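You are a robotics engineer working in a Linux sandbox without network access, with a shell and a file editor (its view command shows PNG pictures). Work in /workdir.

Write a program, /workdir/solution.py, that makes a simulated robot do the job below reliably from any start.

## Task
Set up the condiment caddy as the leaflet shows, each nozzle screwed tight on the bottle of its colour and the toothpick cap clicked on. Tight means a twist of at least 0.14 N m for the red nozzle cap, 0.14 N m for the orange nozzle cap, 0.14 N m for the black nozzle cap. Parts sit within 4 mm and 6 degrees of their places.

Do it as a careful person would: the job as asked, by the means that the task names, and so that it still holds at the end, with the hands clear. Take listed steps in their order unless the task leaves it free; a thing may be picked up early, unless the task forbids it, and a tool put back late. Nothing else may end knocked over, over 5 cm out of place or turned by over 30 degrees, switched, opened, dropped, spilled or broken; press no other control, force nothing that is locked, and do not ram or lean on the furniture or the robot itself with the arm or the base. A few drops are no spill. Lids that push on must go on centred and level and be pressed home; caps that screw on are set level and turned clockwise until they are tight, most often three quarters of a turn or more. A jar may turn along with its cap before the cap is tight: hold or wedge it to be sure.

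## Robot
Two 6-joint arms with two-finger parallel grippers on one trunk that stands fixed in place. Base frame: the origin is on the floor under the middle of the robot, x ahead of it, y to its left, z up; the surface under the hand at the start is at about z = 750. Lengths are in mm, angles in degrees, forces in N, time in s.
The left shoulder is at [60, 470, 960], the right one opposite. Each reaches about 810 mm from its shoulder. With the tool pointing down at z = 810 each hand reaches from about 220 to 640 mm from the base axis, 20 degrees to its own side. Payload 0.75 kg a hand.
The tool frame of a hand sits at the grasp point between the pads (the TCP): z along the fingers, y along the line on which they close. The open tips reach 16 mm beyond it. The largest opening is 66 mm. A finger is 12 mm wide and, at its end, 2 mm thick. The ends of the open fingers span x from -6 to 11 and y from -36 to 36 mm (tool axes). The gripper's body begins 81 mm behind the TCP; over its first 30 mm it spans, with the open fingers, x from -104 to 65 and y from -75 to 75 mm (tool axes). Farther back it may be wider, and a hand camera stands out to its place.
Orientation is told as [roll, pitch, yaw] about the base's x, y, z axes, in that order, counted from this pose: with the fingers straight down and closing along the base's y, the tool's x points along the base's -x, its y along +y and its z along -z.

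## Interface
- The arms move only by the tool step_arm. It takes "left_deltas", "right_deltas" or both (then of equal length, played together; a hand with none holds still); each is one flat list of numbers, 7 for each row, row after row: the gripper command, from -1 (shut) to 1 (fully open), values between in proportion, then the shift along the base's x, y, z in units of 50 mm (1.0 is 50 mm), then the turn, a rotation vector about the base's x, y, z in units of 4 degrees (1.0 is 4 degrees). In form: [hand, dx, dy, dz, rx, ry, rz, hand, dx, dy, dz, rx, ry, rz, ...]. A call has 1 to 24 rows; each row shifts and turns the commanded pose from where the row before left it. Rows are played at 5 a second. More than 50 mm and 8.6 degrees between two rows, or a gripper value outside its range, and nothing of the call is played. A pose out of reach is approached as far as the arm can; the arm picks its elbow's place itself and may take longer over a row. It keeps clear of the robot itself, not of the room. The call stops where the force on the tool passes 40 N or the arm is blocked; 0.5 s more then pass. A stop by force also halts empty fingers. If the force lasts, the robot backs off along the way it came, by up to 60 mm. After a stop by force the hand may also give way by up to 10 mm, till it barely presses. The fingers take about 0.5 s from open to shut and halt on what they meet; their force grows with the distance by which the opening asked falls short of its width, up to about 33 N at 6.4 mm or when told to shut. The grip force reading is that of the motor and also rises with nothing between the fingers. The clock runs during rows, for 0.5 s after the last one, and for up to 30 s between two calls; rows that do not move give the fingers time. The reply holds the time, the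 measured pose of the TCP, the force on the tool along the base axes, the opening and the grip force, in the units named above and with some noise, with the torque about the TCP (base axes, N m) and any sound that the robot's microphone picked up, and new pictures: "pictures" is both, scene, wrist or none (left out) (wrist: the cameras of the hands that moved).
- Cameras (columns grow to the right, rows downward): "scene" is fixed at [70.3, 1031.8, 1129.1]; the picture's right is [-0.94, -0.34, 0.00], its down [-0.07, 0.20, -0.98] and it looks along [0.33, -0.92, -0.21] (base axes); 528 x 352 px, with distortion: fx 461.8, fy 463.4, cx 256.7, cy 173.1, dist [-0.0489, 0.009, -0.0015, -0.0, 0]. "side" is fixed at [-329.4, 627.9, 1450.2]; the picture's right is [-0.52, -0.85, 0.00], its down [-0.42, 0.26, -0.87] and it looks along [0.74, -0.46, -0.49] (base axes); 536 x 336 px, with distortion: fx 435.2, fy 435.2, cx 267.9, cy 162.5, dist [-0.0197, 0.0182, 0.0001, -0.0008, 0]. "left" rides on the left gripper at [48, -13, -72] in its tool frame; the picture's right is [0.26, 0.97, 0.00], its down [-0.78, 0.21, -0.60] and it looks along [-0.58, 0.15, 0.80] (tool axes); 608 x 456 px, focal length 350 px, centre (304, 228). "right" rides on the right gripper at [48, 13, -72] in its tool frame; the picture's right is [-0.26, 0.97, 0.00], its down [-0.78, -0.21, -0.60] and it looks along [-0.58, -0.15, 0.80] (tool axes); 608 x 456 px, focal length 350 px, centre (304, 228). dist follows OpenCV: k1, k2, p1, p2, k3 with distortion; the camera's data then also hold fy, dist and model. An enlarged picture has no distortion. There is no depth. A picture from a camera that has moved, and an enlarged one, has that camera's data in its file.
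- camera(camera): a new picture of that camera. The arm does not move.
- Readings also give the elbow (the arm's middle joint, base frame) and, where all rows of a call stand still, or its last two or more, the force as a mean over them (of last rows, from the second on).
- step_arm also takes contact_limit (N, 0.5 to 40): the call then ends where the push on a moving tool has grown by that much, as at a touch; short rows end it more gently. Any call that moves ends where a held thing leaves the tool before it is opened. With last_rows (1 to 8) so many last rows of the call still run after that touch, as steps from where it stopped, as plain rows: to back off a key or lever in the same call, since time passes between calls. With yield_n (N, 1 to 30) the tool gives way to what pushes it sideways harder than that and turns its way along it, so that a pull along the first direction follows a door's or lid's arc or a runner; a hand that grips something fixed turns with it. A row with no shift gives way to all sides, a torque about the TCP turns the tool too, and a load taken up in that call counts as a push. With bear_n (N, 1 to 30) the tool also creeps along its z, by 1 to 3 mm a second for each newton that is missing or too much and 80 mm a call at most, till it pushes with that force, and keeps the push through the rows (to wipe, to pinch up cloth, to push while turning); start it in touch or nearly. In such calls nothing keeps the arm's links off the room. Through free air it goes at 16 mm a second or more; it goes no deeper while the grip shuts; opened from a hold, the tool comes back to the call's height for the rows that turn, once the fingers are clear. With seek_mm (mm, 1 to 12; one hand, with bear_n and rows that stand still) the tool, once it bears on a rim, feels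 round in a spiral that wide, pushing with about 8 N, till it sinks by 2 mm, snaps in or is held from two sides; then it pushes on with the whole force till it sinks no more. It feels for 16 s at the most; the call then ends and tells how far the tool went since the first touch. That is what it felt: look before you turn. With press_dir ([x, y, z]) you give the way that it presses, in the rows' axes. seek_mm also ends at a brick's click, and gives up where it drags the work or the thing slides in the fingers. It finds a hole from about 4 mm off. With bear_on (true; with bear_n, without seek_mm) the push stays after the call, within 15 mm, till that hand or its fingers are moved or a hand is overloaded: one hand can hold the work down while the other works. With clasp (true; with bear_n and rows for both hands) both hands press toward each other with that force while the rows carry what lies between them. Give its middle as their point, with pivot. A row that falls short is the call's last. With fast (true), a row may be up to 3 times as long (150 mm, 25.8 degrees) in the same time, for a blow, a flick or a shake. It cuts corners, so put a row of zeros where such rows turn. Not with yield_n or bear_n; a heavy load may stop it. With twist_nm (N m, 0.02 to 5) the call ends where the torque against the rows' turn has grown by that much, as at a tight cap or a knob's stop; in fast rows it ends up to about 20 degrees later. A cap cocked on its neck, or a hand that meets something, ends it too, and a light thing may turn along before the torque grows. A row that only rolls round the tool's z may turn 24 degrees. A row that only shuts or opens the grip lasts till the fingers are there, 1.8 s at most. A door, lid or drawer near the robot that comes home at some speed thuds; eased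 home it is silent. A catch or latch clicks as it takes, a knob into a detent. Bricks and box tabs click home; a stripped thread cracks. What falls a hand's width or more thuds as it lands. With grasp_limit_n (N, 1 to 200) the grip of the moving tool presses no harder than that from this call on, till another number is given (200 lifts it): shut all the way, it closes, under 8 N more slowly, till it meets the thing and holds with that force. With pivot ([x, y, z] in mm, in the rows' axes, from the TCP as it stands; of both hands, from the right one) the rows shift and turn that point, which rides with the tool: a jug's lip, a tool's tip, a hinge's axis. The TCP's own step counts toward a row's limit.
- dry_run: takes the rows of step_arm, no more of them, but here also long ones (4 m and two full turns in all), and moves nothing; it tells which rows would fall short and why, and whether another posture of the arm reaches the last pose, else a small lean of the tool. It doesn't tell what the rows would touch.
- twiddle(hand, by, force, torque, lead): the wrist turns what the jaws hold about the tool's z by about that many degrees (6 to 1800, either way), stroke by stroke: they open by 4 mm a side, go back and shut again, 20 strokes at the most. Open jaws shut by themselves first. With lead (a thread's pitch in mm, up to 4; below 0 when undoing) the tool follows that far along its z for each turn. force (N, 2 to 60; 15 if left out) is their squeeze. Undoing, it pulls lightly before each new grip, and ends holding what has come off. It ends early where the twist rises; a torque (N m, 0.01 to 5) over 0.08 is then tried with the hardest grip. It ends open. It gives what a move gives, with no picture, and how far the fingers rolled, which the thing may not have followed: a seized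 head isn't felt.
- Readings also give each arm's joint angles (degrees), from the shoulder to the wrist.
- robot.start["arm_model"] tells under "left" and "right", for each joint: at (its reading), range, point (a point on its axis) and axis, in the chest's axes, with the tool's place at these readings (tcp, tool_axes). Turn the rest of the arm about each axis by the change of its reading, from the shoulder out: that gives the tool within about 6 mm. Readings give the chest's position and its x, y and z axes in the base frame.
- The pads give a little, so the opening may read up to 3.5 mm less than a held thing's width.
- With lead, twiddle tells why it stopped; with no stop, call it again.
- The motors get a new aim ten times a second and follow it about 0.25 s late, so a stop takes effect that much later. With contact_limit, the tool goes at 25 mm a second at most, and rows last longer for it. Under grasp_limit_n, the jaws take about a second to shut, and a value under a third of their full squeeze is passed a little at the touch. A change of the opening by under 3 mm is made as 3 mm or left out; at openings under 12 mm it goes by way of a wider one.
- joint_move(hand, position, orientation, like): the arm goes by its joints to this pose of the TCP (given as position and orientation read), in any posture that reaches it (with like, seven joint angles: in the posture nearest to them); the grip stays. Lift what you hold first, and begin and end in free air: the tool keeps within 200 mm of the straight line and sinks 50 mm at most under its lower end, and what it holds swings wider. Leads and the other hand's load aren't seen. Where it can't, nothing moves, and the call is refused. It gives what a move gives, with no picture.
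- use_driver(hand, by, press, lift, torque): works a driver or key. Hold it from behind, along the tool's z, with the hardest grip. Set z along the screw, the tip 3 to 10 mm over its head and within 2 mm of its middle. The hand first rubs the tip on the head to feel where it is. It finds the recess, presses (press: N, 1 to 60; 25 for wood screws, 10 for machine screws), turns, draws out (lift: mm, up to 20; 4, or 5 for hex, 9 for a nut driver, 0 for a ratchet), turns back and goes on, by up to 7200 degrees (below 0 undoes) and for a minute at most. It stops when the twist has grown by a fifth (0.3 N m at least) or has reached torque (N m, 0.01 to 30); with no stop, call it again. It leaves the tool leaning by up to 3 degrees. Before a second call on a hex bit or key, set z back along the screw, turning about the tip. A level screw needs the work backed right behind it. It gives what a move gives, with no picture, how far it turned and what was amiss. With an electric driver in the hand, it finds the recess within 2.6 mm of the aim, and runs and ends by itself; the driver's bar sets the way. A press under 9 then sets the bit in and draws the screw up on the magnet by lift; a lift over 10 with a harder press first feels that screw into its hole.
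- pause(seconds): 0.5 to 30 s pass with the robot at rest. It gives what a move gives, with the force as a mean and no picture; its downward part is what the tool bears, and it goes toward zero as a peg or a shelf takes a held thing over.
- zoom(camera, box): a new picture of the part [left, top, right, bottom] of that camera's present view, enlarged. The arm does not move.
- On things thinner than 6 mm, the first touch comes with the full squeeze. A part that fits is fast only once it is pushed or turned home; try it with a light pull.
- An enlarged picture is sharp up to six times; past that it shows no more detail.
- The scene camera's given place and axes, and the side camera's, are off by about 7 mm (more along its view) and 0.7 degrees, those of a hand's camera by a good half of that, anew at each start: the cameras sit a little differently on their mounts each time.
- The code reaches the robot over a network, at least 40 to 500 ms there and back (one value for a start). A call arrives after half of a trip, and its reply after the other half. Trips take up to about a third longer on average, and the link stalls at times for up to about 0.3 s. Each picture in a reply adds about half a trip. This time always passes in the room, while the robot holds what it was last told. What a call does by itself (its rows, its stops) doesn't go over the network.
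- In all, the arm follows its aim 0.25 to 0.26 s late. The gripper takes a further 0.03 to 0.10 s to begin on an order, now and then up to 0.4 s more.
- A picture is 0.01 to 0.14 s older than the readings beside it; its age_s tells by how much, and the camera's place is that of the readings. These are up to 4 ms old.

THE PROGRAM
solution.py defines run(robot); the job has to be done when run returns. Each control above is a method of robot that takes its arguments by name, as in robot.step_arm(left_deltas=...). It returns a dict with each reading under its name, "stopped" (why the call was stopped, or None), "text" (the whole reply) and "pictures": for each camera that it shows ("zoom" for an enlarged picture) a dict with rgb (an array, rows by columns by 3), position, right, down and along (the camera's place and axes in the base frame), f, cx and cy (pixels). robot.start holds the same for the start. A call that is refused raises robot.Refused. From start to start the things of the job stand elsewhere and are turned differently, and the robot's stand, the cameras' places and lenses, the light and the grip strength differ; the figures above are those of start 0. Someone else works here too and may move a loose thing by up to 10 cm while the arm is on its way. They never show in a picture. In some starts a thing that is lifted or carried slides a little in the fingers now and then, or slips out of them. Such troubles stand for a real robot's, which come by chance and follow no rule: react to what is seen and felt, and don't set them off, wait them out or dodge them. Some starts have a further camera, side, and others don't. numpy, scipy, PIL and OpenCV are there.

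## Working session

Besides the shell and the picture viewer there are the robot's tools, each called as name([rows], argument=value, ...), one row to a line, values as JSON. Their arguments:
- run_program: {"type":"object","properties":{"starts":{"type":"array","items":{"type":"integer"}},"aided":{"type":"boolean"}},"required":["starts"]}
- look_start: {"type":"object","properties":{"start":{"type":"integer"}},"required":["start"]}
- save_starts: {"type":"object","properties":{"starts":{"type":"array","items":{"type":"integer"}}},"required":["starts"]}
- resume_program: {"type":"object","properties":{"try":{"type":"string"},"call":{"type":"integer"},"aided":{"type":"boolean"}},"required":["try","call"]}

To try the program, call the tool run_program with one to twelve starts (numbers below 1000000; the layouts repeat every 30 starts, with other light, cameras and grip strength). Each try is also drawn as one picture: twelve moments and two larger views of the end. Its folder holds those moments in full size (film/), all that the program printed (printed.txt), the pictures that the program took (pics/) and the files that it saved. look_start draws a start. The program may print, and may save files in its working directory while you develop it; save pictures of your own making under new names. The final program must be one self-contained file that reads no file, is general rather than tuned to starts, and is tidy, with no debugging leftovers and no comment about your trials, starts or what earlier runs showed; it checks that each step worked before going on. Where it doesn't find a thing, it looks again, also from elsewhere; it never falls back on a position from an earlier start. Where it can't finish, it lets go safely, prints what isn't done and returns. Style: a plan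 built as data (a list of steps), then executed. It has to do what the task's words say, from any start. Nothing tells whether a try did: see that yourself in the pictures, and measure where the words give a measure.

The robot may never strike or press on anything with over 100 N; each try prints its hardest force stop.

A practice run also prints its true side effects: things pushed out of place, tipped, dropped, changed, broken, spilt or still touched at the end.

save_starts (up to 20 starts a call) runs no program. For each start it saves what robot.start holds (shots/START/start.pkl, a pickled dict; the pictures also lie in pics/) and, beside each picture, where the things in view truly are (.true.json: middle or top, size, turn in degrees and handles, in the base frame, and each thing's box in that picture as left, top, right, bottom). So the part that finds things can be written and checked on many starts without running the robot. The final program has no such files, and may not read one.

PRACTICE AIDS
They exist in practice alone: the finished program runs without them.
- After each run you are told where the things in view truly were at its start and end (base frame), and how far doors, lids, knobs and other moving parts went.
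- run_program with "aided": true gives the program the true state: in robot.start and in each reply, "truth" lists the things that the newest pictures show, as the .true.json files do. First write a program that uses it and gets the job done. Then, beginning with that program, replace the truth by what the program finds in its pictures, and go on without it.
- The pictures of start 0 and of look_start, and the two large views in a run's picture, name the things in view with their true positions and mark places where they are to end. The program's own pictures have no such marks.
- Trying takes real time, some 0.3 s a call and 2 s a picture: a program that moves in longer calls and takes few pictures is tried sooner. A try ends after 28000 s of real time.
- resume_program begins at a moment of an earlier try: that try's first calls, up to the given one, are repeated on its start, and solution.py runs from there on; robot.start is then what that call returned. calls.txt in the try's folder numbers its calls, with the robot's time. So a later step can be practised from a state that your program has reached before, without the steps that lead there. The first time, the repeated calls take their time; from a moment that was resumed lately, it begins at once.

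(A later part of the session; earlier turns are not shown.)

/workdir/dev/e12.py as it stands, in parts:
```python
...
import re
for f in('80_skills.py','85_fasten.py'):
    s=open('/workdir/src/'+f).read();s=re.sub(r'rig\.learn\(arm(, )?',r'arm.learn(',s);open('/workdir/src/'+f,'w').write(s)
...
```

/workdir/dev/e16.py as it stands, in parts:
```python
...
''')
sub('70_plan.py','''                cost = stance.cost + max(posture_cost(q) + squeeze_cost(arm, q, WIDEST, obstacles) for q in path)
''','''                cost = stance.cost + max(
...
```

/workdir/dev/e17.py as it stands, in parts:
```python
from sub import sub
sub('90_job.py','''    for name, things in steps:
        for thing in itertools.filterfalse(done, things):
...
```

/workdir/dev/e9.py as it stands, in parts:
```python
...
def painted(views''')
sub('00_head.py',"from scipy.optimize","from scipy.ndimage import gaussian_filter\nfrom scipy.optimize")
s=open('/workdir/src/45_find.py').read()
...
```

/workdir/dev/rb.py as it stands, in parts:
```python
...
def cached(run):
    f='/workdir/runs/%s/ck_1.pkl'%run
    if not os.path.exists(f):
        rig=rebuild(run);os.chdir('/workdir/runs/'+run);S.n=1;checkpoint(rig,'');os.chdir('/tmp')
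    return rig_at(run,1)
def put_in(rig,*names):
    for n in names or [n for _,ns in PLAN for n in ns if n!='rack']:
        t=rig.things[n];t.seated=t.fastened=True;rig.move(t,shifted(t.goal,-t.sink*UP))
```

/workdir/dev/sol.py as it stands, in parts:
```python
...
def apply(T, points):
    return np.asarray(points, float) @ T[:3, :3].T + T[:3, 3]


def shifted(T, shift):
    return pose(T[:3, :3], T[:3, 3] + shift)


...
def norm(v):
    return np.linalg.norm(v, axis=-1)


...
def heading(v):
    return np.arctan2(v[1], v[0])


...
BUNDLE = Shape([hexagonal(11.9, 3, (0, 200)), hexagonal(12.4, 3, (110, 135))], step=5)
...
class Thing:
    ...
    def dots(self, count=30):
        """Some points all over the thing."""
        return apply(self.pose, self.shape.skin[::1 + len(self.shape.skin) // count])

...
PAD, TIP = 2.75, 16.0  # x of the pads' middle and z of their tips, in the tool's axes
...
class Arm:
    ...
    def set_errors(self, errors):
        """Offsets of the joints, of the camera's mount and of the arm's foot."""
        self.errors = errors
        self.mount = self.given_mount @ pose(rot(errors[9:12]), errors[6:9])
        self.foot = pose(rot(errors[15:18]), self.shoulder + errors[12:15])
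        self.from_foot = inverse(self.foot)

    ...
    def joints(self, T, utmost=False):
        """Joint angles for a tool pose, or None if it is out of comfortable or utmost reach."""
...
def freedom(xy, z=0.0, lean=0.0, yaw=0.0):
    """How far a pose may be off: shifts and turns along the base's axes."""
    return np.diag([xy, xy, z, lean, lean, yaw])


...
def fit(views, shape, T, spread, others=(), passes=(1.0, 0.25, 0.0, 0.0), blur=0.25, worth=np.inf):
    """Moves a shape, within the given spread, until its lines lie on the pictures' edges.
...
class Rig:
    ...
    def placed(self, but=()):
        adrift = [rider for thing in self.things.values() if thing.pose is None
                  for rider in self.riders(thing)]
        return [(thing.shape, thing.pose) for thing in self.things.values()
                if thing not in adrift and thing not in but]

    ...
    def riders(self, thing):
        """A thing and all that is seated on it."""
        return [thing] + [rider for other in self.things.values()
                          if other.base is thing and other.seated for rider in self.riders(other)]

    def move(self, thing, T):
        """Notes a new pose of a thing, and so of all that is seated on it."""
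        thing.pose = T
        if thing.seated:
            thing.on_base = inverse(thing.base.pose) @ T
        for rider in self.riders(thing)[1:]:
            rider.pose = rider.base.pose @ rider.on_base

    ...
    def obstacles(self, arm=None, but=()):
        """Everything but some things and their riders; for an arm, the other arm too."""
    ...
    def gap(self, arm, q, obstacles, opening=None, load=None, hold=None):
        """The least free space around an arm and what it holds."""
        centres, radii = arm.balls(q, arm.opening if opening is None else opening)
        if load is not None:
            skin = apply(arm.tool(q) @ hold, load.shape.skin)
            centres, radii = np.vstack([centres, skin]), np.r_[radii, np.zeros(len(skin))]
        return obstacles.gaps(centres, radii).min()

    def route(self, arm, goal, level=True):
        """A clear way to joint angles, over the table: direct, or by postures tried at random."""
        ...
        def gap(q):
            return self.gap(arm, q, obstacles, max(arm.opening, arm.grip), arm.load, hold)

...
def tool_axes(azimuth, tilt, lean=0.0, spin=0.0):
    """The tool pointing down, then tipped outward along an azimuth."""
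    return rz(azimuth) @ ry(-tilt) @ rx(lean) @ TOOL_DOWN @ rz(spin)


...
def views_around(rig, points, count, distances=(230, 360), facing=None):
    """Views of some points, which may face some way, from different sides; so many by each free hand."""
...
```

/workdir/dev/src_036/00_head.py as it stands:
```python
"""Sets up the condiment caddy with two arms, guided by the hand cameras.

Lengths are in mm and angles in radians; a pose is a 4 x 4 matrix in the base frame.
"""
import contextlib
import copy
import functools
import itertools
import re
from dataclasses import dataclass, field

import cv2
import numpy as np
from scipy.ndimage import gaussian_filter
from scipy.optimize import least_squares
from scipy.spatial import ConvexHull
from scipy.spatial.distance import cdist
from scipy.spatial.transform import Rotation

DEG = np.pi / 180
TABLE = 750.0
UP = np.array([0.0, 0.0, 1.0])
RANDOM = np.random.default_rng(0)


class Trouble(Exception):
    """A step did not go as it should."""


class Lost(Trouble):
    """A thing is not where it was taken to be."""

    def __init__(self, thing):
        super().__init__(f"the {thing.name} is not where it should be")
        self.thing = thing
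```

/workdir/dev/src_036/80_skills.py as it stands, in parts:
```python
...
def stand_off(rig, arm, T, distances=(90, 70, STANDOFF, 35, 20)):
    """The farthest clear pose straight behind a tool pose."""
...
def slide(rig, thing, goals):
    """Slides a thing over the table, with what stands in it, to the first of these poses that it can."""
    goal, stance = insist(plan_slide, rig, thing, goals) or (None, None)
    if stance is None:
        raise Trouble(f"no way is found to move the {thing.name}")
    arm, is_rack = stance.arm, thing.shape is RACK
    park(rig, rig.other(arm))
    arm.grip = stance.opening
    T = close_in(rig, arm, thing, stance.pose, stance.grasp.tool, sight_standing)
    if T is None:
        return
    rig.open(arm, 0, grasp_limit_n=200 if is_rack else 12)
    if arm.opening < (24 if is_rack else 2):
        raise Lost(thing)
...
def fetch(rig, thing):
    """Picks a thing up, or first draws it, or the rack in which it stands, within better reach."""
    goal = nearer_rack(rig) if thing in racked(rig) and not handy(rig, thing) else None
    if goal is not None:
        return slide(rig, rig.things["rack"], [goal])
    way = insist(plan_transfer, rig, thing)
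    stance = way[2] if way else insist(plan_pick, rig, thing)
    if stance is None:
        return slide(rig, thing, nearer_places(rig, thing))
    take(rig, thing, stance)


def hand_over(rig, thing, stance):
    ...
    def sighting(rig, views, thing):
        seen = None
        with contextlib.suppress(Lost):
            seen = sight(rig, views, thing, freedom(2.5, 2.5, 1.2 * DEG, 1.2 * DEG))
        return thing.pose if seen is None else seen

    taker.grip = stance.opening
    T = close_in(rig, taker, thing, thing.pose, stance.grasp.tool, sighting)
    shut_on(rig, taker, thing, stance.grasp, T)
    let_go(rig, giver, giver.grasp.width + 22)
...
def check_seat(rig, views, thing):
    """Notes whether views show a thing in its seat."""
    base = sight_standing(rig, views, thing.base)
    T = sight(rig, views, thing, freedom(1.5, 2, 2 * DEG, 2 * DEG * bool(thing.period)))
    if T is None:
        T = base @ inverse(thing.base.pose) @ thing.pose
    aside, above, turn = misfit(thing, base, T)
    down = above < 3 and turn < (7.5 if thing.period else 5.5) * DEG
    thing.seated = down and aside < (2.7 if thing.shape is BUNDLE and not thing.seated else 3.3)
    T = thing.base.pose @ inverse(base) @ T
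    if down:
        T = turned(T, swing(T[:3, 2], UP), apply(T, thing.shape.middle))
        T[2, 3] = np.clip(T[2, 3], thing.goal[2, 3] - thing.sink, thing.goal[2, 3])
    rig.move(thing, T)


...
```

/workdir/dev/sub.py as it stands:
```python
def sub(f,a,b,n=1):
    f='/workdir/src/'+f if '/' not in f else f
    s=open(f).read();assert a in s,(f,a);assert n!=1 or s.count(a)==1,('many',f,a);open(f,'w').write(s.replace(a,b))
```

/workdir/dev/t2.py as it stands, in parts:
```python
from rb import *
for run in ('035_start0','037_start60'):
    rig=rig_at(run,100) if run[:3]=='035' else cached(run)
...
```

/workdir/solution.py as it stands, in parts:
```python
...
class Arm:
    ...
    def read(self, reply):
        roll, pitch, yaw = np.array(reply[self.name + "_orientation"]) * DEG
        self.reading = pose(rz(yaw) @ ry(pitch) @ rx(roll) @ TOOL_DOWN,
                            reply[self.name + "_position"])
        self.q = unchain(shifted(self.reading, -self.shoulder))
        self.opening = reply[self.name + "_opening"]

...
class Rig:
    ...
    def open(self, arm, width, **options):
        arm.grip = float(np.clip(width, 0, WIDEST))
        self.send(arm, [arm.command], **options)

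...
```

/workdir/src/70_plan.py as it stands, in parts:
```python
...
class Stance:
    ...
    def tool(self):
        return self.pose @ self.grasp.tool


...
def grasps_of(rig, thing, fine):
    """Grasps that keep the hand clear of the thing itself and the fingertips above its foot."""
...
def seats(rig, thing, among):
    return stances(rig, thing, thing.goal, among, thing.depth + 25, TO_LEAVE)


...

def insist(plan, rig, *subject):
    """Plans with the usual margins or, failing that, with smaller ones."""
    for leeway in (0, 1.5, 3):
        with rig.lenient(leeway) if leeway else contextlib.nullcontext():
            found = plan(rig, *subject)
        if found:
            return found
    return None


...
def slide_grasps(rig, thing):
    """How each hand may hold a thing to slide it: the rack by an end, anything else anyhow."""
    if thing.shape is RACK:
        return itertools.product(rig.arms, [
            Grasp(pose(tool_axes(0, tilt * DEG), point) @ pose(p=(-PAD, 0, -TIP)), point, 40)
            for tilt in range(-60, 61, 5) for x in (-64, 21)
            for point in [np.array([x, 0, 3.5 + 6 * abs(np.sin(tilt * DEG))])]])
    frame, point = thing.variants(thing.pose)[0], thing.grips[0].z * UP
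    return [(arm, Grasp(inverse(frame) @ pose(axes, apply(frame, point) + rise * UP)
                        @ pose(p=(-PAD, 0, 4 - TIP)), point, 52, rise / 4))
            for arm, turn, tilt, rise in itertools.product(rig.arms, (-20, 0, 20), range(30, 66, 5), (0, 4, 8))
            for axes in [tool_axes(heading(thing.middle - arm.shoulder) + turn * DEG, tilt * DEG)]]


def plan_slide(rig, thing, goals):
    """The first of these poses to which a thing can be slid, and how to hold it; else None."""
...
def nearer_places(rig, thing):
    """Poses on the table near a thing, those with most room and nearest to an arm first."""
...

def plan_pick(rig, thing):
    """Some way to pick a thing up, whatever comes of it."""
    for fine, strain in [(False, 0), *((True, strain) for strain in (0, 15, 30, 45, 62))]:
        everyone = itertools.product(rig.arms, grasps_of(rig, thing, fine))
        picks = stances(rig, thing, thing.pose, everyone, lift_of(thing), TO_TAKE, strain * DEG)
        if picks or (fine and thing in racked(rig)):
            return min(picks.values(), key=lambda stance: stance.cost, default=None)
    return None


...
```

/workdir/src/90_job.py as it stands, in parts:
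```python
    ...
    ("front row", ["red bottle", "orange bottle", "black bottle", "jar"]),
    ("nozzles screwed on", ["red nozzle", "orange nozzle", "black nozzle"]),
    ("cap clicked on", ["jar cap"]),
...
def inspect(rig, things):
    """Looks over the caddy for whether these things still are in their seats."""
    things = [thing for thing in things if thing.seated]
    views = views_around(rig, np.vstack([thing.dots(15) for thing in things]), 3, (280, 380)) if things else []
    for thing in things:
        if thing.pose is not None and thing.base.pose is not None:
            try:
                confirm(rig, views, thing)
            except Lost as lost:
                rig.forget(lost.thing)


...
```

```bash
cd /workdir/dev && cat > e18.py <<'E'
from sub import sub
sub('00_head.py','''    """A thing is not where it was taken to be."""

    def __init__(self, thing):
        super().__init__(f"the {thing.name} is not where it should be")
''','''    """A thing has to be looked for again."""

    def __init__(self, thing, why="is not where it should be"):
        super().__init__(f"the {thing.name} {why}")
''')
sub('70_plan.py','''def insist(plan, rig, *subject):
    """Plans with the usual margins or, failing that, with smaller ones."""
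    for leeway in (0, 1.5, 3):
''','''def insist(plan, rig, *subject, most=3):
    """Plans with the usual margins or, failing that, with ones that are smaller by so much at most."""
    for leeway in np.arange(0, most + 1, 1.5):
''')
sub('70_plan.py','''            for arm, turn, tilt, rise in itertools.product(rig.arms, (-20, 0, 20), range(30, 66, 5), (0, 4, 8))
            for axes in [tool_axes(heading(thing.middle - arm.shoulder) + turn * DEG, tilt * DEG)]]
''','''            for arm, turn, tilt, (spin, rise) in itertools.product(
                rig.arms, range(-20, 21, 10), range(30, 66, 5), [(0, 0), (0, 4), (0, 8), (-25, 9), (25, 9)])
            for azimuth in [heading(thing.middle - arm.shoulder) + turn * DEG]
            for axes in [tool_axes(azimuth, tilt * DEG, 0, spin * DEG)]]
''')
sub('80_skills.py','''    goal, stance = insist(plan_slide, rig, thing, goals) or (None, None)
    if stance is None:
        raise Trouble(f"no way is found to move the {thing.name}")
''','''    goal, stance = insist(plan_slide, rig, thing, goals, most=7.5) or (None, None)
    if stance is None:
        raise Lost(thing, "cannot be got at")
''')
sub('70_plan.py','''def plan_pick(rig, thing):''','''def seatable(rig, thing):
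    """Whether any hand that held a thing would have room to seat it."""
    return bool(seats(rig, thing, itertools.product(rig.arms, grasps_of(rig, thing, True))))


def plan_pick(rig, thing):''')
sub('80_skills.py','''    way = insist(plan_transfer, rig, thing)
    stance = way[2]''','''    if not insist(seatable, rig, thing):
        raise Trouble(f"there is no room to seat the {thing.name}")
    way = insist(plan_transfer, rig, thing)
    stance = way[2]''')
sub('80_skills.py','''    down = above < 3 and turn < (7.5 if thing.period else 5.5) * DEG
    thing.seated = down and aside < (2.7 if thing.shape is BUNDLE and not thing.seated else 3.3)
''','''    trust = 1.5 * thing.seated  # what was in its seat before gets the benefit of the doubt
    down = above < 3 + trust and turn < ((7.5 if thing.period else 5.5) + trust) * DEG
    thing.seated = down and aside < (2.7 if thing.shape is BUNDLE else 3.3) + trust
''')
sub('80_skills.py','''    with contextlib.suppress(Lost):
        if views:
            check_seat(rig, views, thing)
            if thing.seated:
                return
    check_seat(rig, views_around(rig, np.vstack([thing.mouth] * 4 + [thing.dots()]), 2), thing)
''','''    expected, seated = thing.pose, thing.seated
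    with contextlib.suppress(Lost):
        if views:
            check_seat(rig, views, thing)
            if thing.seated:
                return
    views, others = views_around(rig, np.vstack([thing.mouth] * 4 + [thing.dots()]), 2), rig.placed([thing])
    thing.seated = seated
    rig.move(thing, max(expected, thing.pose, key=lambda T: fit(
        views, thing.shape, T, freedom(1, 1, DEG), others).support))
    check_seat(rig, views, thing)
''')
sub('90_job.py','''    """Looks over the caddy for whether these things still are in their seats."""
    things = [thing for thing in things if thing.seated]
''','''    """Looks over the caddy for whether the uppermost of these things still are in their seats."""
    things = [thing for thing in things if thing.seated and rig.riders(thing) == [thing]]
''')
E
python3 e18.py; cd ..; ./build.sh; cd dev; cat > t1.py <<'E'
from rb import *
run='037_start62';rig=cached(run);put_in(rig);pot=rig.things['pot'];pot.seated=False
t0=time.time();print('seatable pot',insist(seatable,rig,pot),time.time()-t0)
rig=cached(run);t0=time.time();print(insist(seatable,rig,rig.things['pot']),time.time()-t0)
rng=np.random.default_rng(0)
for k in range(8):
    run='037_start60';rig=cached(run)
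    t=rig.things['black nozzle']
    if k:
        t.pose=shifted(t.pose,[*rng.normal(0,1.5,2),0]);L=rig.things['leaflet'];L.pose=shifted(L.pose,[*rng.normal(0,3,2),0])
        for a in rig.arms: a.set_errors(a.errors+np.r_[rng.normal(0,[.4,.4,.4,1.5,1.5,1.5])*DEG,np.zeros(12)])
    t0=time.time();lee=[]
    def ps(rig,*a): lee.append(rig.leeway);return plan_slide(rig,*a)
    r=insist(ps,rig,t,nearer_places(rig,t),most=7.5)
    if r:
        s=r[1];q=s.arm.joints(s.tool,True)
        print(lee[-1],r[0][:2,3].round(),st(s),'gap %.1f'%rig.gap(s.arm,q,rig.obstacles(but=[t]),s.opening),'tips',(apply(s.tool,[[PAD,s.opening/2,TIP],[PAD,-s.opening/2,TIP]])[:,2]-TABLE).round(),'%.0fs'%(time.time()-t0))
        s.arm.grip=s.opening;B=stand_off(rig,s.arm,s.tool);print('   standoff',norm(B[:3,3]-s.tool[:3,3]),rig.route(s.arm,s.arm.joints(B,True)) is not None)
    else: print(None)
E
OMP_NUM_THREADS=1 python3 t1.py
```

```text
seatable pot None 1.9865336418151855
True 0.55531907081604
4.5 [516.  41.] R tilt 134 z10 x0 w52 op 61 at [654. -39. 772.] lean 116 gap -1.7 tips [19. 27.] 2s
   standoff 90.0 True
4.5 [516.  41.] R tilt 134 z10 x0 w52 op 61 at [654. -39. 772.] lean 116 gap -1.7 tips [19. 27.] 2s
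   standoff 89.99999999999999 True
3.0 [568.  45.] R tilt 140 z10 x0 w52 op 61 at [653. -39. 772.] lean 116 gap -0.8 tips [19. 28.] 1s
   standoff 89.99999999999994 True
3.0 [569.  47.] R tilt 140 z10 x0 w52 op 66 at [654. -38. 772.] lean 116 gap -0.8 tips [19. 29.] 1s
   standoff 90.00000000000001 True
4.5 [518.  43.] R tilt 135 z10 x0 w52 op 61 at [657. -37. 772.] lean 116 gap -1.3 tips [14. 34.] 1s
   standoff 89.99999999999993 True
3.0 [616. -50.] R tilt 140 z10 x0 w52 op 61 at [655. -39. 772.] lean 116 gap -0.4 tips [19. 28.] 1s
   standoff 90.0 True
3.0 [570.  45.] R tilt 140 z10 x0 w52 op 61 at [654. -40. 772.] lean 116 gap -0.5 tips [19. 28.] 1s
   standoff 90.00000000000001 True
3.0 [570.  45.] R tilt 140 z10 x0 w52 op 61 at [654. -40. 772.] lean 116 gap -0.1 tips [19. 28.] 1s
   standoff 90.0 True
```

```bash
cd /workdir && grep -l "left the tool" runs/0{25,26,27,28,29,30,31,32,35,36}_*/log.txt | wc -l; ls -d runs/0{25,26,27,28,29,30,31,32,35,36}_* | wc -l; grep -A1 "left the tool" runs/0{25,26,27,28,29,30,31,32,35,36}_*/log.txt | grep -v "left the tool" | grep -o "runs/[0-9_a-z]*\|the [a-z ]* is not" | paste - - | awk '{$1=$1};1' | sed 's/runs\///; s/ is not//' | tr '\n' ';'; cat runs/037_start64/printed.txt
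```

```text
5
65
032_start29 the pot;032_start3 the handle;035_start22 the pot;036_start33 the pot;036_start33 the red bottle;036_start58 the cup;Trouble: the cup is not where it should be.
Trouble: the handle is not where it should be.
Trouble: the chopstick bundle is not where it should be.
The caddy is set up.
```

View /workdir/runs/037_start64/film.png

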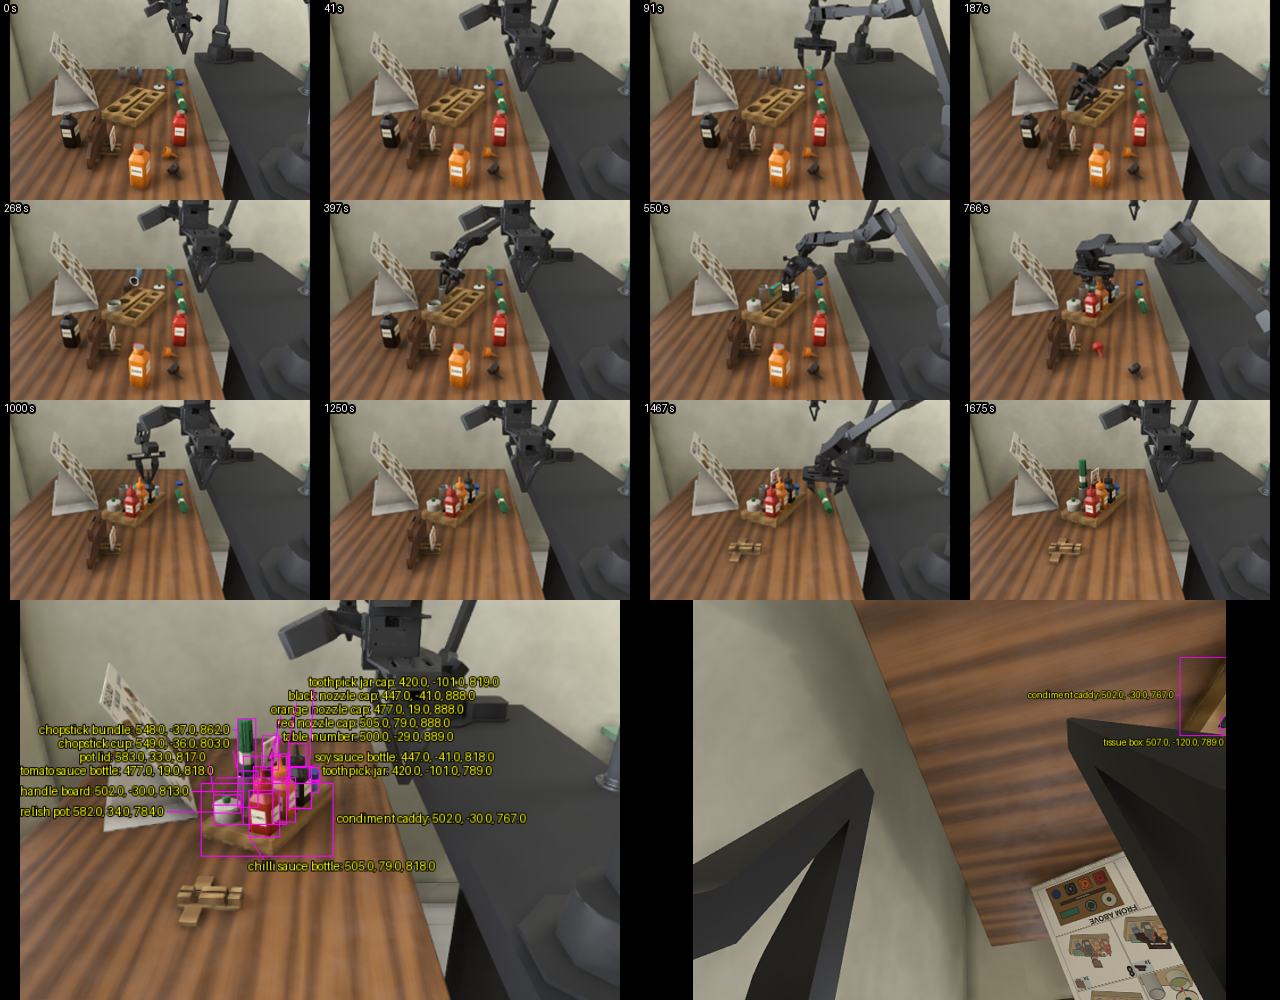

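```bash
cd /workdir && cat build.sh && ./build.sh final && wc solution.py && python3 -c "import ast;ast.parse(open('solution.py').read())" && cp solution.py dev/solution_038.py
```

```text
#!/bin/bash
# concatenates src/*.py into dev/sol.py; "build.sh final" also writes solution.py
cd /workdir; cat src/*.py > dev/sol.py
[ "$1" = final ] && cp dev/sol.py solution.py
exit 0
  2952  17663 136389 solution.py
```

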